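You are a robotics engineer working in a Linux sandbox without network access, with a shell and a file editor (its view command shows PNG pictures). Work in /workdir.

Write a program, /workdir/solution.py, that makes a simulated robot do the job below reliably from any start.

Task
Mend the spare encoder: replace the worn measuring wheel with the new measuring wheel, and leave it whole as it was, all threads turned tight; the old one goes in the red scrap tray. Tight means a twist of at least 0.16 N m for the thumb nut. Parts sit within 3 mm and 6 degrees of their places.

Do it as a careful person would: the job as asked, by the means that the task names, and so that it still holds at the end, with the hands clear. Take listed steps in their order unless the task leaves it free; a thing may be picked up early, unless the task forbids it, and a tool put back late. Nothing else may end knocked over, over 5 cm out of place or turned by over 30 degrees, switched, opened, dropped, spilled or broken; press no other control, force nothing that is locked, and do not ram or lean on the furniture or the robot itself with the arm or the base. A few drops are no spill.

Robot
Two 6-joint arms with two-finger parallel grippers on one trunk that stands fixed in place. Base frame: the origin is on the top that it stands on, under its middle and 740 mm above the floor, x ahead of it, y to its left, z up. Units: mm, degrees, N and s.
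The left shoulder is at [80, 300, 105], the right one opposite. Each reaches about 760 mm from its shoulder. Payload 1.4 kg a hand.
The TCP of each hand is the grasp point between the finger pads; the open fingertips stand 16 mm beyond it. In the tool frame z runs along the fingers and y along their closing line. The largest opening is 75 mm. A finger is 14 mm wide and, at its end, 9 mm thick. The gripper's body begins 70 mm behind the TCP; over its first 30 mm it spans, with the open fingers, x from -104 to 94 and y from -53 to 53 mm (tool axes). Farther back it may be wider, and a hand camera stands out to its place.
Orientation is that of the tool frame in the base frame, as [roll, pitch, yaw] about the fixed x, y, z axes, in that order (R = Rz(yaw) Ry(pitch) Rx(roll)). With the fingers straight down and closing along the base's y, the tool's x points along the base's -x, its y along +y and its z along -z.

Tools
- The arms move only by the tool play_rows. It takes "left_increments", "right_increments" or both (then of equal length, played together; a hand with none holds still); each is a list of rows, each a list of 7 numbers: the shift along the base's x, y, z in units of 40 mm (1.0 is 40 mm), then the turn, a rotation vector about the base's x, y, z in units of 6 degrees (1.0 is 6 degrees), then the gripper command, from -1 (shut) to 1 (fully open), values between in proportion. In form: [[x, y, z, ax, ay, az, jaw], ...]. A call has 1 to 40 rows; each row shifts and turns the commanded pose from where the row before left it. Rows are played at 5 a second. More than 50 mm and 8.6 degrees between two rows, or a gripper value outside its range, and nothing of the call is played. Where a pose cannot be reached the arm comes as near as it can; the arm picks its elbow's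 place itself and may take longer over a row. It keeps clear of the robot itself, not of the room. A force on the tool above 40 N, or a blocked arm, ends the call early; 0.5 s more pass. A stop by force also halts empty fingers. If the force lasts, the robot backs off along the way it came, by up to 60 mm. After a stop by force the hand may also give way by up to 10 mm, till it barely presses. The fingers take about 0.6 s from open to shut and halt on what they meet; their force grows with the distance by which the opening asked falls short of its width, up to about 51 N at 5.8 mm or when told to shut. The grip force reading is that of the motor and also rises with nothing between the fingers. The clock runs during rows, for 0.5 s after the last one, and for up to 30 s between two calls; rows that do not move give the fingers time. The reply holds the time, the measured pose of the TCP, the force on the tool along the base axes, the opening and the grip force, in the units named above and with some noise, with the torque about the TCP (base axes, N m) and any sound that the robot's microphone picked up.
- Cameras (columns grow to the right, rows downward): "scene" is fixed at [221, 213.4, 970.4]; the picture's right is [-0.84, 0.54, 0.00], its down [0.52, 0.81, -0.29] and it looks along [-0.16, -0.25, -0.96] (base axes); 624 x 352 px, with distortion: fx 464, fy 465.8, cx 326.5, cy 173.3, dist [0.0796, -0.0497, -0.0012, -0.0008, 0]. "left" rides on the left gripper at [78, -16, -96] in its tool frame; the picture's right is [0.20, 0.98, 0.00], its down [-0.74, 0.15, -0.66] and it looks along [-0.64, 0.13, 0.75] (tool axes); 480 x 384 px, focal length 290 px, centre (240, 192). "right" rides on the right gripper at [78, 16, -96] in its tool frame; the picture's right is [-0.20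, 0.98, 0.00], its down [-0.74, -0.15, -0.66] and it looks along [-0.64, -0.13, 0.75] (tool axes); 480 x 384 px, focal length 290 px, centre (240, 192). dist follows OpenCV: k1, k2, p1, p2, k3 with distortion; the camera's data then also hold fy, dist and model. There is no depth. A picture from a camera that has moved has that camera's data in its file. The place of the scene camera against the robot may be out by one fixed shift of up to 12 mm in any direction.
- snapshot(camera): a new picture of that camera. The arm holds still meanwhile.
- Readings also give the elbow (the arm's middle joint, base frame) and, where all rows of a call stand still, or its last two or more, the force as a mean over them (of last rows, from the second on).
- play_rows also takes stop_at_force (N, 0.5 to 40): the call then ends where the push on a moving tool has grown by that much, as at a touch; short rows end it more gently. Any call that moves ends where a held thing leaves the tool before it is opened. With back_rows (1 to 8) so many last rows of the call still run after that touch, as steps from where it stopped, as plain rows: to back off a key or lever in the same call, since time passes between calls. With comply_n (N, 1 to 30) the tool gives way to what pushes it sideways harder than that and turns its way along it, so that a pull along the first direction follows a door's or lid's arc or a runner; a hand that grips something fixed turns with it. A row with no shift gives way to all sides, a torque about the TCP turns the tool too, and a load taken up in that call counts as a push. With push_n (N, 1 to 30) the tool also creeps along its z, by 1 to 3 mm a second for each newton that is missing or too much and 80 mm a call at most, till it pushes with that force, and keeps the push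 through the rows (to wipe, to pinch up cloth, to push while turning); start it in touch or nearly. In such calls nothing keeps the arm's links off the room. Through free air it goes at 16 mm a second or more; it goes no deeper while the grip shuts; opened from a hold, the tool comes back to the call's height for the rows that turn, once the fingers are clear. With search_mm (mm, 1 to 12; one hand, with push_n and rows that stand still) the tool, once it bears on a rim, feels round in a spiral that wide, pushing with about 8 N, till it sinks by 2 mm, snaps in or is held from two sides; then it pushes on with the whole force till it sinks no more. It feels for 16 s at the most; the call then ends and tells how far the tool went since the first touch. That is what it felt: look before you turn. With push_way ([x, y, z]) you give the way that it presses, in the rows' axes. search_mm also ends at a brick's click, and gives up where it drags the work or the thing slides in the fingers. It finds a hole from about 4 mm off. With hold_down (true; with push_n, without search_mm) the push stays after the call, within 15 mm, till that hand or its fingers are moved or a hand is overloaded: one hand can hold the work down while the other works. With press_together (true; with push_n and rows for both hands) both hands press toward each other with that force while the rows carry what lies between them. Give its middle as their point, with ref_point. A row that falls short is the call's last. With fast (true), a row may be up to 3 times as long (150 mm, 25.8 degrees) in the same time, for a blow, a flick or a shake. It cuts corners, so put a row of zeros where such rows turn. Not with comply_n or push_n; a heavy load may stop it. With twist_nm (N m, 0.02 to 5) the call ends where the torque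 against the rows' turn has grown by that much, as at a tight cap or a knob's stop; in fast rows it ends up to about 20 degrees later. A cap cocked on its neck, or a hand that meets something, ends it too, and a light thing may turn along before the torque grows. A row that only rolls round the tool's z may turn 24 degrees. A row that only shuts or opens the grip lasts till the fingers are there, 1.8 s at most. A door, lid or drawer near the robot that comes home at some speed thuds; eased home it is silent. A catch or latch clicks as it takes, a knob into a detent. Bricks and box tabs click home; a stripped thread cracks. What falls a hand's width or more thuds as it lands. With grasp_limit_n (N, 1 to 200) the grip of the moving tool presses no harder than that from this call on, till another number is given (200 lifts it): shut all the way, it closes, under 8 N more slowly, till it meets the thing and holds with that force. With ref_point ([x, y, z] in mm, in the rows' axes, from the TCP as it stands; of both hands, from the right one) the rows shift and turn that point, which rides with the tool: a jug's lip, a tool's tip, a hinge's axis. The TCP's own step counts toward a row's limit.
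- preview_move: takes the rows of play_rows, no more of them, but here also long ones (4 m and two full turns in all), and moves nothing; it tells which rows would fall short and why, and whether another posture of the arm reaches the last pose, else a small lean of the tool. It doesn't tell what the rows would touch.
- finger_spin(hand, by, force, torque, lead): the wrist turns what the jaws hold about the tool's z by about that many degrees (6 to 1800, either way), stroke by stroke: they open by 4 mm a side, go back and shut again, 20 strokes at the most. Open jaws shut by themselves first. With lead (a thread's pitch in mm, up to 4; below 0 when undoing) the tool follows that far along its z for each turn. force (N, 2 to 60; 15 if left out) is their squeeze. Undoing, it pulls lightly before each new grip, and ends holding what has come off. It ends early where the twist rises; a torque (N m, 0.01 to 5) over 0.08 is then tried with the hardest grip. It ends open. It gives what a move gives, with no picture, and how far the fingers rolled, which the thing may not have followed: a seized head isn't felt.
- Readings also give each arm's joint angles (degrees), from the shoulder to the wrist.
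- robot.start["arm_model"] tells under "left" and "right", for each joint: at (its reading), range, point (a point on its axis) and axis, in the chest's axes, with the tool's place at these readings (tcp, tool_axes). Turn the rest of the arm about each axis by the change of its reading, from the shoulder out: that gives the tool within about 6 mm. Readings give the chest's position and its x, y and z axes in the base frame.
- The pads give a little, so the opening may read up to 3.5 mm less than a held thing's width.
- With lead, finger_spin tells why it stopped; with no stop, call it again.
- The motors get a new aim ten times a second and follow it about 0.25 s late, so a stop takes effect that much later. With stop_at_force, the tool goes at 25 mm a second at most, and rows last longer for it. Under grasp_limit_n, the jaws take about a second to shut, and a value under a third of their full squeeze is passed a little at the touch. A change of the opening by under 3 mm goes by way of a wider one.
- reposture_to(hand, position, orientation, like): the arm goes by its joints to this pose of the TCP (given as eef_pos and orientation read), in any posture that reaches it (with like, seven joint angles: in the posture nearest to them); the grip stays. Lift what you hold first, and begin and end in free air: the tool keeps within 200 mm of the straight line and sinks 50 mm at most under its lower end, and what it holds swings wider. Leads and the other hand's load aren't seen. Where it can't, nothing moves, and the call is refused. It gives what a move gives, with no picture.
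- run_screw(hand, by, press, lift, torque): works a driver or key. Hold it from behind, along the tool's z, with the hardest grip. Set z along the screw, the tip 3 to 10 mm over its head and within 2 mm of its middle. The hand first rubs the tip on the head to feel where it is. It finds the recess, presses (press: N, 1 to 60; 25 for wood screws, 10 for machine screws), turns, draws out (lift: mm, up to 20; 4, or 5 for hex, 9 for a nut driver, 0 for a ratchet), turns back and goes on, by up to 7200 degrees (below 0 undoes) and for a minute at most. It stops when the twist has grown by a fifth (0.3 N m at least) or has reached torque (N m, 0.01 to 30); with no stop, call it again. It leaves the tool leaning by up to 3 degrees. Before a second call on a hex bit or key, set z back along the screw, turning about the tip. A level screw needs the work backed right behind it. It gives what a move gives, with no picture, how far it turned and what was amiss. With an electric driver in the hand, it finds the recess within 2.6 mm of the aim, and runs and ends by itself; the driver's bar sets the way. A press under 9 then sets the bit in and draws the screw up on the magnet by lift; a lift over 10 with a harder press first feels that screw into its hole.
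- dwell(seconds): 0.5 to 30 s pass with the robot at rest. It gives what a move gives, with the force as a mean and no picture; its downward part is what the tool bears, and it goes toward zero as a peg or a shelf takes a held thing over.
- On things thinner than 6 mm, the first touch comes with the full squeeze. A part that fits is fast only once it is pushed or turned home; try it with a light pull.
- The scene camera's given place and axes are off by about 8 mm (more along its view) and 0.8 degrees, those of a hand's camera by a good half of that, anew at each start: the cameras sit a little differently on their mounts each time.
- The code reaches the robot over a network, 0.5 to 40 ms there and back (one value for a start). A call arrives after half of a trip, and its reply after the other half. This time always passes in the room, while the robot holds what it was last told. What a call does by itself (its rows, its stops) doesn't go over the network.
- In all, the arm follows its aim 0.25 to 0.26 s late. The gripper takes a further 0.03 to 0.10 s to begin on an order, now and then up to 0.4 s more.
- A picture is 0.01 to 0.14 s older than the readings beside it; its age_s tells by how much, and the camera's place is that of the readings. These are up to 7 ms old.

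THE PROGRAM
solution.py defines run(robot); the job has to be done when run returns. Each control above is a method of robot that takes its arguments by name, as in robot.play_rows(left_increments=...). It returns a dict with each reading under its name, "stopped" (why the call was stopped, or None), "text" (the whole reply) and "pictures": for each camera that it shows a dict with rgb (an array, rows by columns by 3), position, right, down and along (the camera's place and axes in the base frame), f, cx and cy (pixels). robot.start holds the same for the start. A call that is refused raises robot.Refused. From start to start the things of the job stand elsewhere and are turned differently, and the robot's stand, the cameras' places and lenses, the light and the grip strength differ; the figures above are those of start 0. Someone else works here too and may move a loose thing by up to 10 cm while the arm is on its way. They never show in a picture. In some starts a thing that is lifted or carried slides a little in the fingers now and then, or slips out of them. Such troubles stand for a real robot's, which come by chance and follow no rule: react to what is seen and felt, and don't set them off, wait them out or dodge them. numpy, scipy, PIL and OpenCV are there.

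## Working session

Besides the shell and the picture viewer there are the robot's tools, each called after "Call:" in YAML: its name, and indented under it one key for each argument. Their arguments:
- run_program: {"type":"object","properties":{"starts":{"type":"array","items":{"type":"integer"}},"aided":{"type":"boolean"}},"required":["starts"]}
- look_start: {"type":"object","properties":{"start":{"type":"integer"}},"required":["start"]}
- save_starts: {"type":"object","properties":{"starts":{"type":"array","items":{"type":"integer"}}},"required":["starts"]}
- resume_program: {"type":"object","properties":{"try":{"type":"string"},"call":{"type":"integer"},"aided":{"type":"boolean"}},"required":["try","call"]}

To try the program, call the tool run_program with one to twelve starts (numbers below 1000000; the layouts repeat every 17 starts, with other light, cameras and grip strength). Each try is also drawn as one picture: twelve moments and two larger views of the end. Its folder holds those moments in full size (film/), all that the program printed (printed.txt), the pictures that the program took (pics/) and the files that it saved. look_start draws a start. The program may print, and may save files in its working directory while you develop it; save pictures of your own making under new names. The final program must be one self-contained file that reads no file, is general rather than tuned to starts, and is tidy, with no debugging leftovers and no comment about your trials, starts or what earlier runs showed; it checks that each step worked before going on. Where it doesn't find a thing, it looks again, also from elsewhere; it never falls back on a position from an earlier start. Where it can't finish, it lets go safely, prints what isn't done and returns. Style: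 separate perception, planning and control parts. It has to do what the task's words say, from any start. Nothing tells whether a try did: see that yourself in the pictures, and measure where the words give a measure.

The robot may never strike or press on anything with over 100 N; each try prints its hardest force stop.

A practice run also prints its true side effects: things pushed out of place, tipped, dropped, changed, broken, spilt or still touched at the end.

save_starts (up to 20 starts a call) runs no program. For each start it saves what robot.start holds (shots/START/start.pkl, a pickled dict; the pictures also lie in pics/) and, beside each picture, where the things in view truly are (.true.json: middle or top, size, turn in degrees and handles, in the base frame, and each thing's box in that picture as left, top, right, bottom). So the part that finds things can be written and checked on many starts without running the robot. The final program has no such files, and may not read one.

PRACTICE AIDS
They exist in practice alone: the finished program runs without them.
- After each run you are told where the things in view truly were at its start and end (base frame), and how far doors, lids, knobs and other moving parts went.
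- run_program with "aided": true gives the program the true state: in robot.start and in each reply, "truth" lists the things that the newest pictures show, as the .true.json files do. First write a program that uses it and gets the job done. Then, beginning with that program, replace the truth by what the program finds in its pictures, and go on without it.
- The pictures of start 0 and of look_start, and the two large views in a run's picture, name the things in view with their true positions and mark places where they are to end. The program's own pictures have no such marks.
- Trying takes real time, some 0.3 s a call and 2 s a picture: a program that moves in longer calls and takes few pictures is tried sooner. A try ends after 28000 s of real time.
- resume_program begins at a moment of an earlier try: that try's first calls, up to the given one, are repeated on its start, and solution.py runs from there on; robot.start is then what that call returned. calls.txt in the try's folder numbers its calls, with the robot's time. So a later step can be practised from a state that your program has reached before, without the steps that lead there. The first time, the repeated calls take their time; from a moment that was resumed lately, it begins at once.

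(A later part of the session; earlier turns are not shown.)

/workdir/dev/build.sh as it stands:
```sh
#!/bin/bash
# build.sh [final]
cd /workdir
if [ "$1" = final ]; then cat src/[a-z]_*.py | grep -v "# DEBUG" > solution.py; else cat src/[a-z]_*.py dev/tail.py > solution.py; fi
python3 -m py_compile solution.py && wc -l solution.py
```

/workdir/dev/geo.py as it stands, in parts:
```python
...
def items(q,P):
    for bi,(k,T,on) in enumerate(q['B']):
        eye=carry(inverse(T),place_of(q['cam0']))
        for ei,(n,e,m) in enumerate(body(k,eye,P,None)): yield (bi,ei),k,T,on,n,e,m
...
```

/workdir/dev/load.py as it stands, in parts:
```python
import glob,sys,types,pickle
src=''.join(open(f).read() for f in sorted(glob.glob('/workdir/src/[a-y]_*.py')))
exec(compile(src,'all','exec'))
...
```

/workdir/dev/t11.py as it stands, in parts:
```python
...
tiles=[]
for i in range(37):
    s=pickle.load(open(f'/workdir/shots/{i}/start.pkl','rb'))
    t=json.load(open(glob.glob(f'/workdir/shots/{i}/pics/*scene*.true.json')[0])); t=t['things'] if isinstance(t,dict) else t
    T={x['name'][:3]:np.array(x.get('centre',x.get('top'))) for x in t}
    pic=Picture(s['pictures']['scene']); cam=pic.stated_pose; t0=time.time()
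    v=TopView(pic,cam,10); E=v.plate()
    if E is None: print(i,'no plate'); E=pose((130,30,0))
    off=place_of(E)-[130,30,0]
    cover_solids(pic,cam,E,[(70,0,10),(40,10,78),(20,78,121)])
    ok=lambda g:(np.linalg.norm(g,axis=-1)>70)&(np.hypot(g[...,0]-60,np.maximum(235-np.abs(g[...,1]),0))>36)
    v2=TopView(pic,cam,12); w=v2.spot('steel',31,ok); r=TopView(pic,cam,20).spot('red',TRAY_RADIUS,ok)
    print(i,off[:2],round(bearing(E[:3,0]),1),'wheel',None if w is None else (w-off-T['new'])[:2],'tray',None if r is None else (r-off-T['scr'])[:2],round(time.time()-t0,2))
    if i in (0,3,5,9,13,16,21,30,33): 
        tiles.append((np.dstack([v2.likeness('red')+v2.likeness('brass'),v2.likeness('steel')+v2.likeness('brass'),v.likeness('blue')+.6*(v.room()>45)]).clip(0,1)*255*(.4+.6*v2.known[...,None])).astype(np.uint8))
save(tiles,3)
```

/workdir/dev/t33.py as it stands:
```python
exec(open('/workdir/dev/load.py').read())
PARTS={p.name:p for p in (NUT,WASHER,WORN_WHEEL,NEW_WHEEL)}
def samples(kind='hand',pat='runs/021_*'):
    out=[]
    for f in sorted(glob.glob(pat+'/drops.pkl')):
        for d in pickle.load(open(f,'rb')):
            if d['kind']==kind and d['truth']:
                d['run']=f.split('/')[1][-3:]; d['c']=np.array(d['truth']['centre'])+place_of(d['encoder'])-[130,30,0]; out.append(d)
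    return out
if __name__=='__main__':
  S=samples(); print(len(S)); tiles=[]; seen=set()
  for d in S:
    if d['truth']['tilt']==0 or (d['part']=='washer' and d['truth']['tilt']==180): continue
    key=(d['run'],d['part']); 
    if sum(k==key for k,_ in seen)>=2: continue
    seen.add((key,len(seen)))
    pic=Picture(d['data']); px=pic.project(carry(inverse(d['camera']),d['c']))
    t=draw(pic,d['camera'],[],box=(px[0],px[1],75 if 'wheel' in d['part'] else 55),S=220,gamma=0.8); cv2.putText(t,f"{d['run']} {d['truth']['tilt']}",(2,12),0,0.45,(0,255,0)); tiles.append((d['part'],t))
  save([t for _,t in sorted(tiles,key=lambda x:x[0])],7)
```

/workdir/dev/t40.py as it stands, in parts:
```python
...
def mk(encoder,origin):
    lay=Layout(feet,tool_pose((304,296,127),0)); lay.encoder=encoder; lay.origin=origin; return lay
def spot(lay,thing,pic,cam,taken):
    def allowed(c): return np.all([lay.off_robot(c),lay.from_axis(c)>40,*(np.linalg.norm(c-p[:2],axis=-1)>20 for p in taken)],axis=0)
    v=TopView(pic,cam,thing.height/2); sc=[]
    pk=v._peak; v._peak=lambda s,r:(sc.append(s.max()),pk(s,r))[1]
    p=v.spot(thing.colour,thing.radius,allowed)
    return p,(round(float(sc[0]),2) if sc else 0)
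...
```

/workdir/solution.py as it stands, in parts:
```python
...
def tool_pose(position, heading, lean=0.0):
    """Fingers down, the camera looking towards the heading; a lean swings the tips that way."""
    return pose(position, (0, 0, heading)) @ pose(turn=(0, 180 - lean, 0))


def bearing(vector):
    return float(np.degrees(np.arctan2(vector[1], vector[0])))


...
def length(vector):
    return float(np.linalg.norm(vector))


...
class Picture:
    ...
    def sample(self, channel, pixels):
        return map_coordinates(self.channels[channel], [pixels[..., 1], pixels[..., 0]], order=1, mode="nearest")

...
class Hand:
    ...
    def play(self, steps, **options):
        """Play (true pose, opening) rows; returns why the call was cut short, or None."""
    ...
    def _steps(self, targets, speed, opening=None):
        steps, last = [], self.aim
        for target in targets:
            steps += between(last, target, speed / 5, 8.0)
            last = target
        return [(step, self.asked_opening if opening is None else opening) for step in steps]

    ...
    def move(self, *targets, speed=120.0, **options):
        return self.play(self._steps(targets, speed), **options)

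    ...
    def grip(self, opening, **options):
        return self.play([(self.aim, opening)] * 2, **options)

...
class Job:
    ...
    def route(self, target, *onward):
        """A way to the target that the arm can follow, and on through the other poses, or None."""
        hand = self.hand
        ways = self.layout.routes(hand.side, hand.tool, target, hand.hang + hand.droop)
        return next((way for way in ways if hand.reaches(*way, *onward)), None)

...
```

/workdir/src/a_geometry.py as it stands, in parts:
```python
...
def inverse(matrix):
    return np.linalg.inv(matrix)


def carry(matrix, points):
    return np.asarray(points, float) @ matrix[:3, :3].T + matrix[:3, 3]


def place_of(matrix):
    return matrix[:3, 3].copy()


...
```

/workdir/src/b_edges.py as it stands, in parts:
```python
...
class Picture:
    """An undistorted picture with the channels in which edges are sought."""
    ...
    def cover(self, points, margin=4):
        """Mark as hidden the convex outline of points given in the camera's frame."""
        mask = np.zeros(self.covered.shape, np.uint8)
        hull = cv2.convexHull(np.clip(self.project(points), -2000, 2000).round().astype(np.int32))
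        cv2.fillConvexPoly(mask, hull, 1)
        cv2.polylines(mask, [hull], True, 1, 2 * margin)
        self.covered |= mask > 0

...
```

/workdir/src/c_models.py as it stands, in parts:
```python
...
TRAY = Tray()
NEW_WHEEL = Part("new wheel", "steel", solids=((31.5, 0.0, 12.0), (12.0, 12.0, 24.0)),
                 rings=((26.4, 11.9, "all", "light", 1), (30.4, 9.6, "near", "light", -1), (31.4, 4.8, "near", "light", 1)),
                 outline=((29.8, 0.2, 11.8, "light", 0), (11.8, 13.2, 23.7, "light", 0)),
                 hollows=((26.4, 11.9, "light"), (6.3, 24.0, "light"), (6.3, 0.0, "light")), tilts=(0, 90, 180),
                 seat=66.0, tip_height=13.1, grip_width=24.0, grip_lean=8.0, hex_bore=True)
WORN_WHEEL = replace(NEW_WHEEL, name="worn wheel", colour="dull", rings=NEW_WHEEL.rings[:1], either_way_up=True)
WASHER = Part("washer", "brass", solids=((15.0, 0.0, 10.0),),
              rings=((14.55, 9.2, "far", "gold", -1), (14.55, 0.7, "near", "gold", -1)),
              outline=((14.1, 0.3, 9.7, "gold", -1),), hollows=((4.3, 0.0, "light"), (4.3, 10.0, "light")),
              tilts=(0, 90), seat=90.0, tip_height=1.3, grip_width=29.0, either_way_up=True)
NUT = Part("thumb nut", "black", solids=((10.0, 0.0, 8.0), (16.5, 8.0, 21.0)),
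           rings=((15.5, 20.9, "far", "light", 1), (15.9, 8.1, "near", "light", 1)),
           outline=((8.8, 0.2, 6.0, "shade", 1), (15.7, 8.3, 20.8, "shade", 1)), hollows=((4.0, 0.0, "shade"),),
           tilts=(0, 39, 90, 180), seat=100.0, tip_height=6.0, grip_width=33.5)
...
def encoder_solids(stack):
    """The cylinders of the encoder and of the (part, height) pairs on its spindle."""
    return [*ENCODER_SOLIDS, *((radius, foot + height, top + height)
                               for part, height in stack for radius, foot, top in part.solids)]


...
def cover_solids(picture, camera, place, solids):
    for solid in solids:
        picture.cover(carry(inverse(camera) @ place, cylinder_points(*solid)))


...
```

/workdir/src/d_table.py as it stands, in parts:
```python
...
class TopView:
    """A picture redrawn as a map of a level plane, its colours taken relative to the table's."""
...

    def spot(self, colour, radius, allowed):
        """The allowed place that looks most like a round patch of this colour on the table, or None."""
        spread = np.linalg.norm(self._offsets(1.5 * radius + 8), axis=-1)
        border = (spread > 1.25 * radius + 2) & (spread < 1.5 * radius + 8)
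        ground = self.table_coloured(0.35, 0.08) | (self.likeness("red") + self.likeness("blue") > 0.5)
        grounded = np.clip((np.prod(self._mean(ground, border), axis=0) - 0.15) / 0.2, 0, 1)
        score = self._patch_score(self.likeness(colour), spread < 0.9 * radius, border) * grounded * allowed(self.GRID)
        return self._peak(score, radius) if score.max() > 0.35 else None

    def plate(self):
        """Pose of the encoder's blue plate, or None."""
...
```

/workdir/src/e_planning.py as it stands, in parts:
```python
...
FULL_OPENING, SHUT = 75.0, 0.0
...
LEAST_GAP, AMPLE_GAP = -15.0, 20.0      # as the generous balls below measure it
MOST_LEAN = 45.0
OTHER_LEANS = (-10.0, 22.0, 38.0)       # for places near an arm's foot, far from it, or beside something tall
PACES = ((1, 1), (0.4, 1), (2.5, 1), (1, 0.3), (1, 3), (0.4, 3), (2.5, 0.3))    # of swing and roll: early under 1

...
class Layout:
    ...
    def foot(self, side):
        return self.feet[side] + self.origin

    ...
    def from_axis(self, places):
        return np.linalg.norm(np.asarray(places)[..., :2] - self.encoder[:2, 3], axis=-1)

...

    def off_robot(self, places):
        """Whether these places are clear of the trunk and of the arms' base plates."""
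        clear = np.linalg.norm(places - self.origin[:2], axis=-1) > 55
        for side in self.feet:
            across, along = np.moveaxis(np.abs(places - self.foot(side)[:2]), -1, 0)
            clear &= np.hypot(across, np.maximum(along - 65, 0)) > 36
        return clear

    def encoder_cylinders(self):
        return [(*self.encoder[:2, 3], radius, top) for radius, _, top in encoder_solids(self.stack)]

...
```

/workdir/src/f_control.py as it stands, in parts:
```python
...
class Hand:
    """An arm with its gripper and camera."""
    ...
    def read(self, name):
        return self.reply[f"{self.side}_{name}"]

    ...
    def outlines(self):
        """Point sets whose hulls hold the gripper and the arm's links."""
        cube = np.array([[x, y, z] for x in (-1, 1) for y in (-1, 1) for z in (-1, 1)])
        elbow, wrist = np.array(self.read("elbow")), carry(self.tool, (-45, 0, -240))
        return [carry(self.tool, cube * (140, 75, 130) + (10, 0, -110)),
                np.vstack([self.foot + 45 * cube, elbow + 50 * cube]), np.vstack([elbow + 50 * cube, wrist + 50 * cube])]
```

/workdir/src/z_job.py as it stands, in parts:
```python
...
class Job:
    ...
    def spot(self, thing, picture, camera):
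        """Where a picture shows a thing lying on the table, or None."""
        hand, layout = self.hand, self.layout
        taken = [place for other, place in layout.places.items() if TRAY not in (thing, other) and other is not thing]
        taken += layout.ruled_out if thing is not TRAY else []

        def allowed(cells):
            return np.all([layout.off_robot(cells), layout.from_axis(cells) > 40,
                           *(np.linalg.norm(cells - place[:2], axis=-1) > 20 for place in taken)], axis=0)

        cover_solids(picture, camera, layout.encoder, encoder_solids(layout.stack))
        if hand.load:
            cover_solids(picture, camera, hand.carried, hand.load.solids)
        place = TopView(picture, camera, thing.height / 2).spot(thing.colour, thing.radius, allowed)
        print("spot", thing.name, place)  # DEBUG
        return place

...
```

View /workdir/dev/v.png

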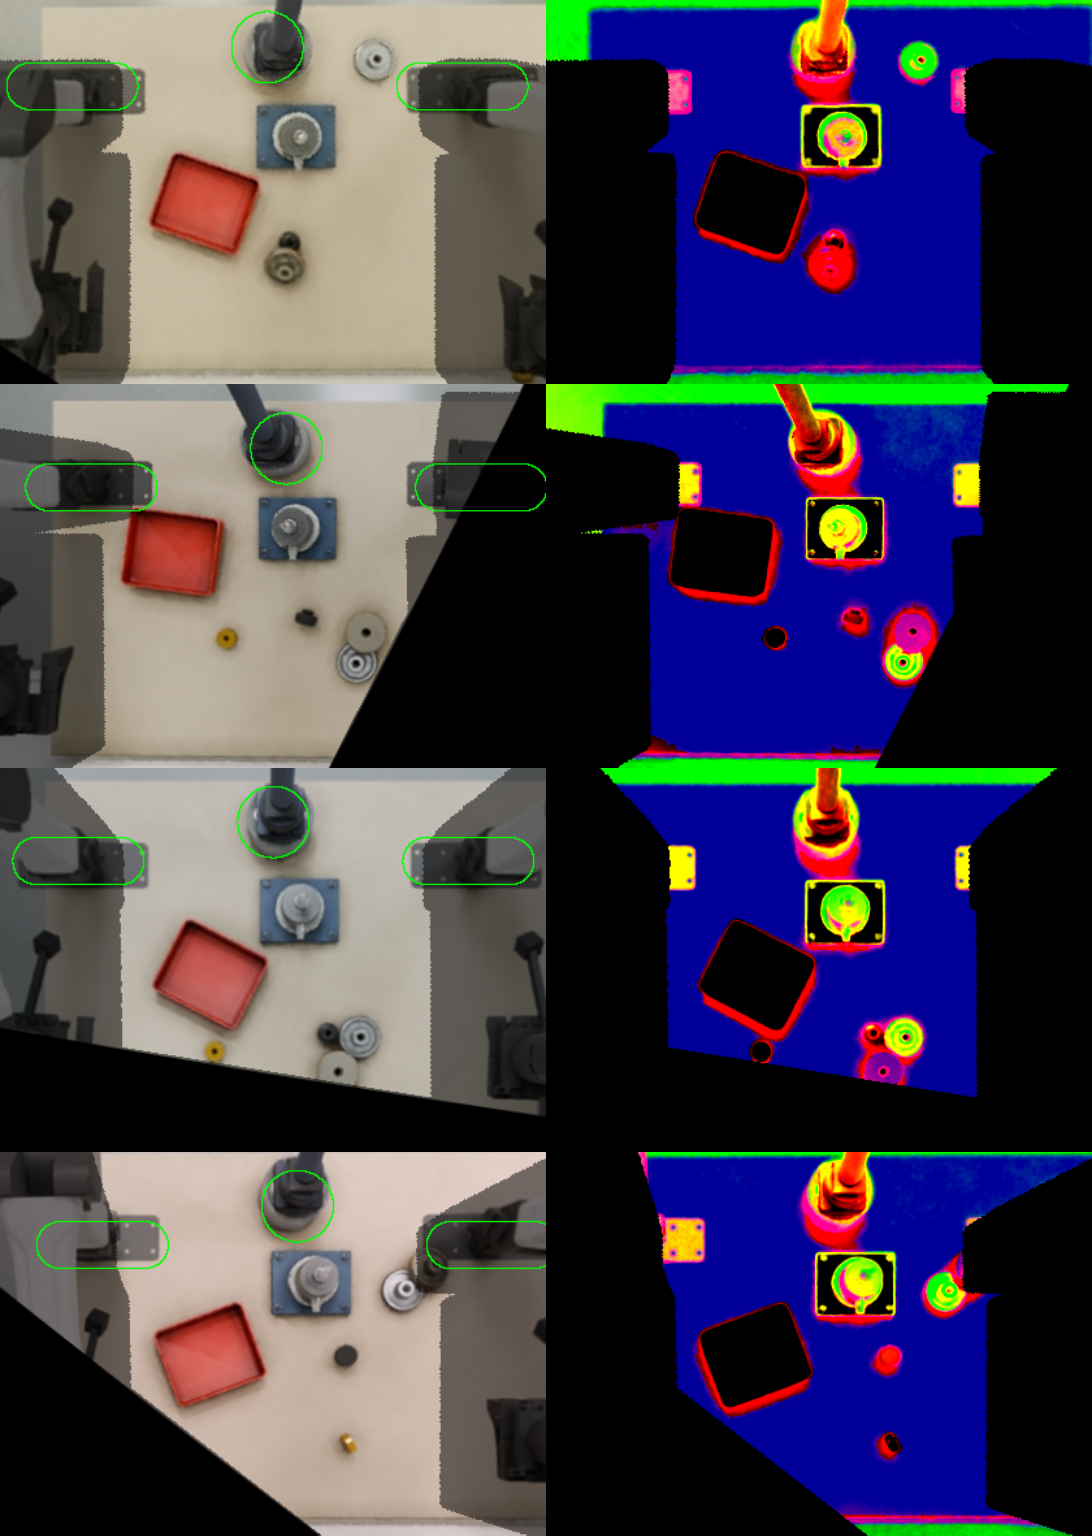

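```bash
cd /workdir && cat > dev/ed.py <<'EOF'
def sub(path, old, new, count=1):
    s=open(path).read(); assert s.count(old)>=1, (path, old[:60]); 
    if count==1: assert s.count(old)==1, (path, old[:60], s.count(old))
    open(path,'w').write(s.replace(old,new))
def cut(path, a, b, new):
    s=open(path).read(); i=s.index(a); k=s.index(b,i); open(path,'w').write(s[:i]+new+s[k:])
A,B,C,D,E,F,Z=['/workdir/src/'+n+'.py' for n in ('a_geometry','b_edges','c_models','d_table','e_planning','f_control','z_job')]
EOF
python3 - <<'EOF'
exec(open('/workdir/dev/ed.py').read())
cut(E,"    def off_robot(self","    def encoder_cylinders(",'''    def likelihood(self, thing, cells):
        """How much a patch of the thing's colour counts at these places: little by the robot's fixtures."""
        def distance(place):
            return np.linalg.norm(cells - place[:2], axis=-1)

        weight = np.interp(distance(self.origin), (45, 75), (0, 1)) * (self.from_axis(cells) > 40)
        for side in self.feet:
            beyond = np.maximum(np.abs(cells - self.foot(side)[:2]) - FOOT_PLATE_HALF, 0)
            weight *= np.interp(np.linalg.norm(beyond, axis=-1), (0, 22), (0.4, 1)) * (distance(self.foot(side)) > 50)
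        if thing is not TRAY:
            for place in self.ruled_out + [place for other, place in self.places.items() if other not in (TRAY, thing)]:
                weight *= distance(place) > 20
        return weight

''')
sub(E,"MOST_LEAN = 45.0\n","MOST_LEAN = 45.0\nFOOT_PLATE_HALF = (33.0, 100.0)\n")
cut(Z,"        taken = [place for other","        cover_solids(picture, camera, layout.encoder","")
sub(Z,".spot(thing.colour, thing.radius, allowed)",".spot(thing.colour, thing.radius, layout.likelihood(thing, TopView.GRID))")
sub(D,"def spot(self, colour, radius, allowed):","def spot(self, colour, radius, weight):")
sub(D,"The allowed place that","The place that")
sub(D,"* grounded * allowed(self.GRID)","* grounded * weight")
s=open('/workdir/dev/t40.py').read()
s=s.replace("    def allowed(c): return np.all([lay.off_robot(c),lay.from_axis(c)>40,*(np.linalg.norm(c-p[:2],axis=-1)>20 for p in taken)],axis=0)","    lay.ruled_out=list(taken); allowed=lay.likelihood(thing,TopView.GRID)")
s+='''
for i in range(37):
    st=pickle.load(open(f'/workdir/shots/{i}/start.pkl','rb'))
    t=json.load(open(glob.glob(f'/workdir/shots/{i}/pics/*scene*.true.json')[0])); t=t['things'] if isinstance(t,dict) else t
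    T={x['name'][:3]:np.array(x.get('centre',x.get('top'))) for x in t}
    pic=Picture(st['pictures']['scene']); cam=pic.stated_pose
    exec(open('/workdir/src/f_control.py').read())
    for side in ('left','right'):
        for pts in Hand(types.SimpleNamespace(start=st),side).outlines(): pic.cover(carry(inverse(cam),pts))
    v=TopView(pic,cam,10); E=v.plate(); off=place_of(E)-[130,30,0]; lay=mk(E,np.zeros(3))
    cover_solids(pic,cam,E,encoder_solids([(p,p.seat) for p in (WORN_WHEEL,WASHER,NUT)]))
    w,ws=spot(lay,NEW_WHEEL,pic,cam,[]); r,rs=spot(lay,TRAY,pic,cam,[])
    print(i,off[:2],'wheel',T['new'][:2],None if w is None else (w-off-T['new'])[:2],ws,'tray',None if r is None else (r-off-T['scr'])[:2],rs)
'''
open('/workdir/dev/t40.py','w').write(s)
EOF
python3 dev/t40.py | grep -v "nut\|washer"
```

```text
200 worn wheel 22 [317.6  13.2  23. ] vis True [2.4 4.8] 0.71
201 worn wheel 12 [356. -31.  18.] vis False [-295.57 -176.71] 0.39
202 new wheel 0 [259. 149.  12.] vis True [0. 0.] 0.89
202 worn wheel 15 [324.  -9.  20.] vis True [ 6.55 -0.93] 0.56
203 new wheel 0 [338. 133.  12.] vis True [-3.6 -3. ] 0.96
203 worn wheel 180 [291. 148.  12.] vis True [-4.   -5.75] 0.4
204 worn wheel 0 [346.2 -38.6  12. ] vis True [1.8 4.6] 0.95
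205 worn wheel 180 [307. -55.  12.] vis True [0.14 1.76] 0.77
206 new wheel 0 [323. 130.  12.] vis True [0. 0.] 0.95
206 worn wheel 180 [375.  96.  12.] vis True [-312.   -316.13] 0.39
207 new wheel 0 [477.  74.  12.] vis True [3. 1.] 0.9
207 worn wheel 0 [328.  14.  33.] vis True [20.  -0.5] 0.66
208 new wheel 0 [344.33 102.67  12.  ] vis True [-5.33 -2.67] 0.93
209 worn wheel 14 [ 92. 231.  20.] vis False [ 149.33 -136.  ] 0.48
210 new wheel 0 [290. 179.  12.] vis True [-0.73  0.82] 0.95
210 worn wheel 0 [341.  42.  12.] vis True [2.16 1.02] 0.95
211 worn wheel 180 [372. -66.  12.] vis True [ 3.62 -3.9 ] 0.75
0 [ 5. -4.] wheel [151. 184.] [0.4 0. ] 0.96 tray [ 2.04 -1.87] 0.88
1 [6. 8.] wheel [198. 184.] [1.65 1.13] 0.97 tray [ 2.35 -3.48] 0.86
2 [15.  9.] wheel [172. 182.] [-1. -3.] 0.96 tray [3.39 2.64] 0.93
3 [1. 0.] wheel [ -1. 140.] [ 0. -2.] 0.98 tray [1.52 1.48] 0.91
4 [9. 1.] wheel [203. 171.] [ 0. -1.] 0.94 tray [0.61 6.05] 0.96
5 [  1. -13.] wheel [142. 167.] [0. 0.] 0.97 tray [ 4.03 -1.12] 0.91
6 [ 3. 15.] wheel [122. 191.] [-2.09 -1.27] 0.93 tray [4. 2.] 0.9
7 [-15.   2.] wheel [ 32. 167.] [-3.  0.] 0.84 tray [ 4.5  -1.88] 0.9
8 [-5.  1.] wheel [ 25. 147.] [-1.    0.57] 0.94 tray [ 3.81 -2.41] 0.91
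9 [-10.   4.] wheel [191. 211.] [-3.77  0.23] 0.98 tray [ 4.07 13.18] 0.97
10 [-2.67  4.67] wheel [165. 234.] [0.67 1.33] 0.95 tray [-5.9  -4.82] 0.75
11 [-3. 14.] wheel [217. 192.] [-2.  -2.4] 0.81 tray [0.49 0.38] 0.94
12 [-2.  8.] wheel [ 38. 120.] [-1.33 -1.5 ] 0.95 tray [1.47 1.36] 0.94
13 [ 4. -8.] wheel [ 14. 150.] [1. 1.] 0.94 tray [ 2.6  -2.89] 0.91
14 [ -3. -27.] wheel [ 12. 148.] [ 0.69 -0.54] 0.96 tray [-15.09   2.64] 0.5
15 [-27.  13.] wheel [101. 147.] [-2.4  0. ] 0.96 tray [3.14 1.92] 0.94
16 [18. 10.] wheel [ 45. 153.] [ 0. -4.] 0.9 tray [-0.5 -1.2] 0.8
17 [3. 6.] wheel [151. 184.] [ 1.64 -1.64] 0.93 tray [-0.03  4.29] 0.96
18 [ 8. 25.] wheel [198. 184.] [-2.  -2.6] 0.94 tray [1.97 5.6 ] 0.95
19 [ 3. -8.] wheel [172. 182.] [ 0.73 -2.93] 0.97 tray [ 1.14 -2.31] 0.92
20 [ 5. -2.] wheel [ -1. 140.] [-1.58 -0.74] 0.96 tray [-5.86 -2.65] 0.73
21 [-1. -9.] wheel [203. 171.] [ 0.  -1.6] 0.86 tray [-0.36  7.09] 0.93
22 [12.33 -0.33] wheel [142. 167.] [-2.7  -3.03] 0.9 tray [4.84 2.13] 0.93
23 [6. 8.] wheel [122. 191.] [ 2.  -3.4] 0.88 tray [-0.25  0.53] 0.92
24 [19. -2.] wheel [ 32. 167.] [-0.07 -0.73] 0.7 tray [-5.37 -0.71] 0.74
25 [ 17. -15.] wheel [ 25. 147.] [ 0.77 -2.77] 0.97 tray [2. 2.] 0.91
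26 [7. 9.] wheel [191. 211.] [0.84 2.84] 0.97 tray [0.45 6.65] 0.96
27 [-13.  10.] wheel [165. 234.] [1.26 0.11] 0.96 tray [ 2.53 -1.88] 0.91
28 [12.  5.] wheel [217. 192.] [-1.4  0. ] 0.95 tray [5.97 0.36] 0.9
29 [26.  5.] wheel [ 38. 120.] [-1.2  0.2] 0.95 tray [ 1.54 -1.57] 0.92
30 [8.25 2.25] wheel [ 14. 150.] [ 1.75 -1.25] 0.96 tray [ 0.09 -0.35] 0.94
31 [  3. -27.] wheel [ 12. 148.] [-1.33 -1.  ] 0.96 tray [ 1.58 -2.14] 0.85
32 [-3.  3.] wheel [101. 147.] [-0.67  0.22] 0.92 tray [2.06 5.09] 0.94
33 [-1. -7.] wheel [ 45. 153.] [-0.77 -1.23] 0.94 tray [-1. -1.] 0.94
34 [  1. -10.] wheel [151. 184.] [ 0.73 -1.82] 0.94 tray [-1.93  6.95] 0.99
35 [-3. -8.] wheel [198. 184.] [-2.23 -1.23] 0.89 tray [2.98 8.99] 0.95
36 [-13.6  13.2] wheel [172. 182.] [-0.4 -1.2] 0.91 tray [2.53 0.91] 0.93
```

```bash
cd /workdir && sed -i 's/(0, 22), (0.4, 1))/(0, 22), (0.33, 1))/' src/e_planning.py && cat > dev/inject.py <<'EOF'

# practice drops: the fingers are opened on the way
import random as _random
_travel = Hand.travel; _plan = {}
def _dropping_travel(self, route):
    if not _plan:
        _random.seed(int(self.robot.start['pictures']['scene']['rgb'].sum()))
        _plan['x'] = 0
        for p in _random.sample([NUT, WASHER, WORN_WHEEL, NEW_WHEEL, NUT], N_DROPS): _plan[p] = [_random.choice((0, 0, 1)), _random.random() < TILTED]
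        print('Plan', {getattr(p, 'name', p): v for p, v in _plan.items()})
    if self.load in _plan and length(place_of(route[-1]) - place_of(self.tool)) > 60:
        _plan[self.load][0] -= 1
        if _plan[self.load][0] == -1:
            self.lag = None; steps = self._steps(route, 150); k = _random.randint(1, len(steps) - 1)
            if _plan[self.load][1]:
                k = max(range(len(steps)), key=lambda i: -abs(length(place_of(steps[i][0])[:2] - (150, 30)) - 90))
                self.play(steps[:k + 1]); h = bearing(place_of(self.tool) - self.foot)
                self.move(tool_pose(place_of(self.tool) * [1, 1, 0] + [0, 0, 150], h, 20), tool_pose(place_of(self.tool) * [1, 1, 0] + [0, 0, 150], h, _random.uniform(45, 90)))
                part, self.load = self.load, None; self.grip(75); self.robot.dwell(seconds=2)
                self.move(tool_pose(place_of(self.tool), h, 15)); self.load = part; print('Drop tilted', part.name); self.grip(SHUT)
            else:
                part, self.load = self.load, None; print('Drop', part.name, place_of(steps[k][0]))
                self.play(steps[:k] + [(s, self.opening + 14) for s, _ in steps[k:k + 2]]); self.robot.dwell(seconds=1); self.load = part; self.grip(SHUT)
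    return _travel(self, route)
Hand.travel = _dropping_travel
EOF
cat > dev/binj.sh <<'EOF'
#!/bin/bash
cd /workdir; dev/build.sh >/dev/null; echo "N_DROPS, TILTED = $1, $2" >> solution.py; cat dev/inject.py >> solution.py; python3 -m py_compile solution.py && wc -l solution.py
EOF
chmod +x dev/binj.sh; dev/binj.sh 2 0.5; python3 -m pyflakes solution.py 2>/dev/null | head
```

```text
1817 solution.py
```

Call:
run_program:
  starts: [220,221,222,223,224,225,226,227,228,229,230,231]
  aided: true

```text
start 220: the program ran to its end; ended at 664 s after 391 calls; force stops 0; side effects: none; picture: runs/022_start220/film.png
truly, at the start (base frame, mm): new measuring wheel middle [45.0, 153.0, 12.0], turned -36.0 degrees; clamp washer middle [130.0, 30.0, 95.0], turned -90.0 degrees; thumb nut middle [130.0, 30.0, 111.0], turned -90.0 degrees; worn measuring wheel middle [130.0, 30.0, 78.0], turned -90.0 degrees; red scrap tray top [167.0, -160.0, 4.0], turned -97.0 degrees; scrap tray middle [167.0, -160.0, 14.0], turned -97.0 degrees
truly, at the end (base frame, mm): new measuring wheel middle [130.0, 30.0, 78.0], turned -29.0 degrees; clamp washer middle [130.0, 31.0, 95.0], turned -95.0 degrees; thumb nut middle [130.0, 30.0, 111.0], turned 28.0 degrees; worn measuring wheel middle [177.0, -170.0, 16.0], turned -144.0 degrees; red scrap tray top [167.0, -160.0, 4.0], turned -97.0 degrees; scrap tray middle [167.0, -160.0, 14.0], turned -97.0 degrees
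Plan {'x': 0, 'worn wheel': [1, True], 'washer': [0, False]}
Drop washer [276.2  65.8  46.9]
Setback: the washer slipped out of the fingers.
Done: the new wheel is on, the thumb nut is tight and the worn wheel is in the tray.

start 221: the program ran to its end; ended at 872 s after 836 calls; force stops 0; side effects: none; picture: runs/022_start221/film.png
truly, at the start (base frame, mm): new measuring wheel middle [151.0, 184.0, 12.0], turned -57.0 degrees; clamp washer middle [130.0, 30.0, 95.0], turned -90.0 degrees; thumb nut middle [130.0, 30.0, 111.0], turned -90.0 degrees; worn measuring wheel middle [130.0, 30.0, 78.0], turned -90.0 degrees; red scrap tray top [245.0, -165.0, 4.0], turned -91.0 degrees; scrap tray middle [245.0, -165.0, 14.0], turned -91.0 degrees
truly, at the end (base frame, mm): new measuring wheel middle [130.0, 30.0, 78.0], turned 30.0 degrees; clamp washer middle [129.0, 30.0, 95.0], turned -98.0 degrees; thumb nut middle [130.0, 30.0, 111.0], turned -6.0 degrees; worn measuring wheel middle [254.0, -168.0, 16.0], turned -117.0 degrees; red scrap tray top [245.0, -165.0, 4.0], turned -91.0 degrees; scrap tray middle [245.0, -165.0, 14.0], turned -91.0 degrees
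Plan {'x': 0, 'new wheel': [0, False], 'thumb nut': [0, True]}
Drop tilted thumb nut
Setback: the thumb nut slipped out of the fingers.
Drop new wheel [147.3  68.3 160.1]
Setback: the new wheel slipped out of the fingers.
Setback: the new wheel slipped out of the fingers.
Setback: the new wheel is not where it was.
Done: the new wheel is on, the thumb nut is tight and the worn wheel is in the tray.

start 222: the program ran to its end; ended at 645 s after 1789 calls; force stops 0; side effects: none; picture: runs/022_start222/film.png
truly, at the start (base frame, mm): new measuring wheel middle [198.0, 184.0, 12.0], turned -65.0 degrees; thumb nut middle [130.0, 30.0, 111.0], turned -90.0 degrees; worn measuring wheel middle [130.0, 30.0, 78.0], turned -90.0 degrees; red scrap tray top [190.0, -190.0, 4.0], turned -103.0 degrees; scrap tray middle [190.0, -190.0, 14.0], turned -103.0 degrees
truly, at the end (base frame, mm): new measuring wheel middle [130.0, 30.0, 78.0], turned -29.0 degrees; clamp washer middle [129.0, 30.0, 95.0], turned -97.0 degrees; thumb nut middle [98.0, 240.0, 11.0], turned 118.0 degrees; worn measuring wheel middle [203.0, -200.0, 16.0], turned -157.0 degrees; red scrap tray top [190.0, -190.0, 4.0], turned -103.0 degrees; scrap tray middle [190.0, -190.0, 14.0], turned -103.0 degrees
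Plan {'x': 0, 'thumb nut': [1, True], 'new wheel': [0, False]}
Drop new wheel [193.3 170.3  93.2]
Setback: the new wheel slipped out of the fingers.
Drop tilted thumb nut
Setback: the thumb nut slipped out of the fingers.
Setback: the thumb nut is not where it was.
Setback: the thumb nut is not where it was.
Setback: the right arm did not get through (stopped in row 8 (right hand): the arm was blocked; the commanded pose is now the measured one).
Setback: the thumb nut is not where it was.
Setback: the thumb nut is not where it was.
Setback: the thumb nut is not where it was.
Setback: the right arm did not get through (stopped in row 5 (right hand): the arm was blocked; the commanded pose is now the measured one).
Stopped: it failed 8 times.  Not done: tighten the thumb nut

start 223: the program ran to its end; ended at 763 s after 468 calls; force stops 0; side effects: none; picture: runs/022_start223/film.png
truly, at the start (base frame, mm): new measuring wheel middle [172.0, 182.0, 12.0], turned -63.0 degrees; thumb nut middle [130.0, 30.0, 111.0], turned -90.0 degrees; worn measuring wheel middle [130.0, 30.0, 78.0], turned -90.0 degrees; red scrap tray top [228.0, -104.0, 4.0], turned -117.0 degrees; scrap tray middle [228.0, -104.0, 14.0], turned -117.0 degrees
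truly, at the end (base frame, mm): new measuring wheel middle [130.0, 30.0, 78.0], turned -29.0 degrees; clamp washer middle [130.0, 30.0, 95.0], turned -102.0 degrees; thumb nut middle [130.0, 30.0, 111.0], turned 34.0 degrees; worn measuring wheel middle [230.0, -100.0, 16.0], turned -103.0 degrees; red scrap tray top [228.0, -104.0, 4.0], turned -117.0 degrees; scrap tray middle [228.0, -104.0, 14.0], turned -117.0 degrees
Plan {'x': 0, 'thumb nut': [0, True], 'new wheel': [1, True]}
Drop tilted thumb nut
Setback: the thumb nut slipped out of the fingers.
Done: the new wheel is on, the thumb nut is tight and the worn wheel is in the tray.

start 224: the program ran to its end; ended at 817 s after 553 calls; force stops 0; side effects: none; picture: runs/022_start224/film.png
truly, at the start (base frame, mm): new measuring wheel middle [-1.0, 140.0, 12.0], turned -55.0 degrees; thumb nut middle [130.0, 30.0, 111.0], turned -90.0 degrees; worn measuring wheel middle [130.0, 30.0, 78.0], turned -90.0 degrees; red scrap tray top [108.0, -138.0, 4.0], turned -98.0 degrees; scrap tray middle [108.0, -138.0, 14.0], turned -98.0 degrees
truly, at the end (base frame, mm): new measuring wheel middle [130.0, 30.0, 78.0], turned 91.0 degrees; clamp washer middle [130.0, 30.0, 95.0], turned -143.0 degrees; thumb nut middle [130.0, 30.0, 111.0], turned 27.0 degrees; worn measuring wheel middle [119.0, -144.0, 16.0], turned -120.0 degrees; red scrap tray top [108.0, -138.0, 4.0], turned -98.0 degrees; scrap tray middle [108.0, -138.0, 14.0], turned -98.0 degrees
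Plan {'x': 0, 'washer': [1, True], 'new wheel': [1, False]}
Setback: the washer slipped out of the fingers.
Drop tilted washer
Setback: the washer slipped out of the fingers.
Setback: the fingers did not get down to the washer.
Setback: the washer slipped out of the fingers.
Done: the new wheel is on, the thumb nut is tight and the worn wheel is in the tray.

start 225: the program ran to its end; ended at 837 s after 591 calls; force stops 0; side effects: none; picture: runs/022_start225/film.png
truly, at the start (base frame, mm): new measuring wheel middle [203.0, 171.0, 12.0], turned -40.0 degrees; thumb nut middle [130.0, 30.0, 111.0], turned -90.0 degrees; worn measuring wheel middle [130.0, 30.0, 78.0], turned -90.0 degrees; red scrap tray top [207.0, -195.0, 4.0], turned -101.0 degrees; scrap tray middle [207.0, -195.0, 14.0], turned -101.0 degrees
truly, at the end (base frame, mm): new measuring wheel middle [130.0, 30.0, 78.0], turned 32.0 degrees; clamp washer middle [129.0, 30.0, 95.0], turned -147.0 degrees; thumb nut middle [130.0, 30.0, 111.0], turned -129.0 degrees; worn measuring wheel middle [215.0, -198.0, 16.0], turned -143.0 degrees; red scrap tray top [207.0, -195.0, 4.0], turned -101.0 degrees; scrap tray middle [207.0, -195.0, 14.0], turned -101.0 degrees
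Plan {'x': 0, 'thumb nut': [0, True], 'washer': [0, False]}
Drop tilted thumb nut
Setback: the thumb nut slipped out of the fingers.
Drop washer [179.   45.2 146. ]
Setback: the washer slipped out of the fingers.
Setback: the washer does not go down the spindle.
Done: the new wheel is on, the thumb nut is tight and the worn wheel is in the tray.

start 226: the program ran to its end; ended at 391 s after 490 calls; force stops 0; side effects: none; picture: runs/022_start226/film.png
truly, at the start (base frame, mm): new measuring wheel middle [142.0, 167.0, 12.0], turned -43.0 degrees; clamp washer middle [130.0, 30.0, 95.0], turned -90.0 degrees; thumb nut middle [130.0, 30.0, 111.0], turned -90.0 degrees; worn measuring wheel middle [130.0, 30.0, 78.0], turned -90.0 degrees; red scrap tray top [239.0, -124.0, 4.0], turned -70.0 degrees; scrap tray middle [239.0, -124.0, 14.0], turned -70.0 degrees
truly, at the end (base frame, mm): new measuring wheel middle [218.0, 84.0, 12.0], turned -96.0 degrees; clamp washer middle [265.0, 26.0, 5.0], turned -76.0 degrees; thumb nut middle [258.0, 110.0, 11.0], turned -8.0 degrees; worn measuring wheel middle [240.0, -124.0, 16.0], turned -108.0 degrees; red scrap tray top [239.0, -124.0, 4.0], turned -70.0 degrees; scrap tray middle [239.0, -124.0, 14.0], turned -70.0 degrees
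Plan {'x': 0, 'worn wheel': [1, False], 'new wheel': [0, True]}
Setback: the new wheel is not where it was.
Drop tilted new wheel
Setback: the new wheel slipped out of the fingers.
Setback: the new wheel is not where it was.
Setback: the right arm did not get through (no way found).
Setback: the right arm did not get through (no way found).
Setback: the right arm did not get through (no way found).
Setback: the right arm did not get through (no way found).
Setback: the right arm did not get through (no way found).
Stopped: it failed 8 times.  Not done: fit the new wheel; refit the washer; tighten the thumb nut
The right hand could not be cleared: the right arm did not get through (no way found).

start 227: the program ran to its end; ended at 748 s after 498 calls; force stops 0; side effects: none; picture: runs/022_start227/film.png
truly, at the start (base frame, mm): new measuring wheel middle [122.0, 191.0, 12.0], turned -83.0 degrees; thumb nut middle [130.0, 30.0, 111.0], turned -90.0 degrees; worn measuring wheel middle [130.0, 30.0, 78.0], turned -90.0 degrees; red scrap tray top [222.0, -146.0, 4.0], turned -88.0 degrees; scrap tray middle [222.0, -146.0, 14.0], turned -88.0 degrees
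truly, at the end (base frame, mm): new measuring wheel middle [130.0, 30.0, 78.0], turned -93.0 degrees; clamp washer middle [130.0, 29.0, 95.0], turned -56.0 degrees; thumb nut middle [130.0, 30.0, 111.0], turned 0.0 degrees; worn measuring wheel middle [224.0, -147.0, 16.0], turned -109.0 degrees; red scrap tray top [222.0, -146.0, 4.0], turned -88.0 degrees; scrap tray middle [222.0, -146.0, 14.0], turned -88.0 degrees
Plan {'x': 0, 'washer': [0, False], 'thumb nut': [0, True]}
Drop tilted thumb nut
Setback: the thumb nut slipped out of the fingers.
Drop washer [178.   58.2 146. ]
Setback: the washer slipped out of the fingers.
Setback: the new wheel slipped out of the fingers.
Done: the new wheel is on, the thumb nut is tight and the worn wheel is in the tray.

start 228: the program ran to its end; ended at 818 s after 1513 calls; force stops 0; side effects: none; picture: runs/022_start228/film.png
truly, at the start (base frame, mm): new measuring wheel middle [32.0, 167.0, 12.0], turned -81.0 degrees; thumb nut middle [130.0, 30.0, 111.0], turned -90.0 degrees; worn measuring wheel middle [130.0, 30.0, 78.0], turned -90.0 degrees; red scrap tray top [203.0, -133.0, 4.0], turned -91.0 degrees; scrap tray middle [203.0, -133.0, 14.0], turned -91.0 degrees
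truly, at the end (base frame, mm): new measuring wheel middle [32.0, 167.0, 12.0], turned -81.0 degrees; clamp washer middle [255.0, 85.0, 5.0], turned -71.0 degrees; thumb nut middle [189.0, 146.0, 11.0], turned -11.0 degrees; worn measuring wheel middle [208.0, -133.0, 16.0], turned -149.0 degrees; red scrap tray top [203.0, -133.0, 4.0], turned -91.0 degrees; scrap tray middle [203.0, -133.0, 14.0], turned -91.0 degrees
Plan {'x': 0, 'new wheel': [0, False], 'worn wheel': [0, False]}
Drop worn wheel [181.4 -59.  135.8]
Setback: the worn wheel slipped out of the fingers.
Setback: the worn wheel is not in the tray.
Setback: the fingers did not get down to the worn wheel.
Setback: the fingers did not get down to the worn wheel.
Setback: the fingers did not get down to the worn wheel.
Setback: the fingers did not get down to the new wheel.
Setback: the fingers did not get down to the new wheel.
Setback: the fingers did not get down to the new wheel.
Setback: the fingers did not get down to the new wheel.
Setback: the fingers did not get down to the new wheel.
Setback: the fingers did not get down to the new wheel.
Setback: the fingers did not get down to the new wheel.
Setback: the fingers did not get down to the new wheel.
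Stopped: it failed 8 times.  Not done: fit the new wheel; refit the washer; tighten the thumb nut

start 229: the program ran to its end; ended at 764 s after 4764 calls; force stops 1, the hardest at 47 N; side effects: none; picture: runs/022_start229/film.png
truly, at the start (base frame, mm): new measuring wheel middle [25.0, 147.0, 12.0], turned -57.0 degrees; thumb nut middle [130.0, 30.0, 111.0], turned -90.0 degrees; worn measuring wheel middle [130.0, 30.0, 78.0], turned -90.0 degrees; red scrap tray top [245.0, -125.0, 4.0], turned -105.0 degrees; scrap tray middle [245.0, -125.0, 14.0], turned -105.0 degrees
truly, at the end (base frame, mm): new measuring wheel middle [47.0, 39.0, 12.0], turned -6.0 degrees; clamp washer middle [264.0, 267.0, 5.0], turned -148.0 degrees; thumb nut middle [203.0, 148.0, 11.0], turned -19.0 degrees; worn measuring wheel middle [248.0, -126.0, 16.0], turned -103.0 degrees; red scrap tray top [245.0, -125.0, 4.0], turned -105.0 degrees; scrap tray middle [245.0, -125.0, 14.0], turned -105.0 degrees
Plan {'x': 0, 'new wheel': [0, False], 'washer': [1, False]}
Setback: the washer slipped out of the fingers.
Setback: the worn wheel slipped out of the fingers.
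Setback: the right arm did not get through (stopped in row 9 (right hand): the force on the tool passed its limit at 47 N (the readings are from after the stop); the commanded pose is now the measured one).
Drop new wheel [ 85.5  71.6 160.4]
Setback: the new wheel slipped out of the fingers.
Setback: the right arm did not get through (out of reach).
Setback: the new wheel is not where it was.
Setback: what looks like the new wheel lies out of reach.
Setback: what looks like the new wheel lies out of reach.
Setback: the new wheel is not where it was.
Setback: the right arm did not get through (no way found).
Setback: the right arm did not get through (no way found).
Stopped: it failed 8 times.  Not done: fit the new wheel; refit the washer; tighten the thumb nut
The right hand could not be cleared: the right arm did not get through (no way found).

start 230: the program ran to its end; ended at 488 s after 988 calls; force stops 0; side effects: wheel worn was dropped, not set down; picture: runs/022_start230/film.png
truly, at the start (base frame, mm): new measuring wheel middle [191.0, 211.0, 12.0], turned -37.0 degrees; thumb nut middle [130.0, 30.0, 111.0], turned -90.0 degrees; worn measuring wheel middle [130.0, 30.0, 78.0], turned -90.0 degrees; red scrap tray top [222.0, -174.0, 4.0], turned -104.0 degrees; scrap tray middle [222.0, -174.0, 14.0], turned -104.0 degrees
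truly, at the end (base frame, mm): new measuring wheel middle [283.0, 185.0, 31.0], turned -11.0 degrees; clamp washer middle [267.0, 28.0, 5.0], turned -83.0 degrees; thumb nut middle [238.0, 113.0, 11.0], turned -28.0 degrees; worn measuring wheel middle [219.0, -166.0, 16.0], turned -107.0 degrees; red scrap tray top [222.0, -174.0, 4.0], turned -104.0 degrees; scrap tray middle [222.0, -174.0, 14.0], turned -104.0 degrees
Plan {'x': 0, 'new wheel': [1, True], 'worn wheel': [0, False]}
Drop worn wheel [ 233.1 -163.8  118.9]
Setback: the worn wheel slipped out of the fingers.
Setback: the new wheel slipped out of the fingers.
Drop tilted new wheel
Setback: the new wheel slipped out of the fingers.
Setback: what looks like the new wheel lies out of reach.
Setback: the new wheel is not where it was.
Setback: the left arm did not get through (no way found).
Setback: the left arm did not get through (no way found).
Setback: the left arm did not get through (no way found).
Setback: the left arm did not get through (no way found).
Stopped: it failed 8 times.  Not done: fit the new wheel; refit the washer; tighten the thumb nut
The left hand could not be cleared: the left arm did not get through (no way found).

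start 231: the program ran to its end; ended at 709 s after 2442 calls; force stops 0; side effects: none; picture: runs/022_start231/film.png
truly, at the start (base frame, mm): new measuring wheel middle [165.0, 234.0, 12.0], turned -79.0 degrees; thumb nut middle [130.0, 30.0, 111.0], turned -90.0 degrees; worn measuring wheel middle [130.0, 30.0, 78.0], turned -90.0 degrees; red scrap tray top [239.0, -118.0, 4.0], turned -91.0 degrees; scrap tray middle [239.0, -118.0, 14.0], turned -91.0 degrees
truly, at the end (base frame, mm): new measuring wheel middle [130.0, 30.0, 78.0], turned 30.0 degrees; clamp washer middle [130.0, 31.0, 95.0], turned -102.0 degrees; thumb nut middle [90.0, 245.0, 13.0], turned -45.0 degrees; worn measuring wheel middle [244.0, -117.0, 16.0], turned -109.0 degrees; red scrap tray top [239.0, -118.0, 4.0], turned -91.0 degrees; scrap tray middle [239.0, -118.0, 14.0], turned -91.0 degrees
Plan {'x': 0, 'new wheel': [0, True], 'thumb nut': [0, True]}
Drop tilted thumb nut
Setback: the thumb nut slipped out of the fingers.
Drop tilted new wheel
Setback: the new wheel slipped out of the fingers.
Setback: what looks like the thumb nut lies out of reach.
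Setback: the thumb nut is not where it was.
Setback: the thumb nut is not where it was.
Setback: the thumb nut is not where it was.
Setback: what looks like the thumb nut lies out of reach.
Setback: the thumb nut is nowhere to be seen.
Setback: the thumb nut is not where it was.
Setback: the thumb nut is not where it was.
Stopped: it failed 8 times.  Not done: tighten the thumb nut
```

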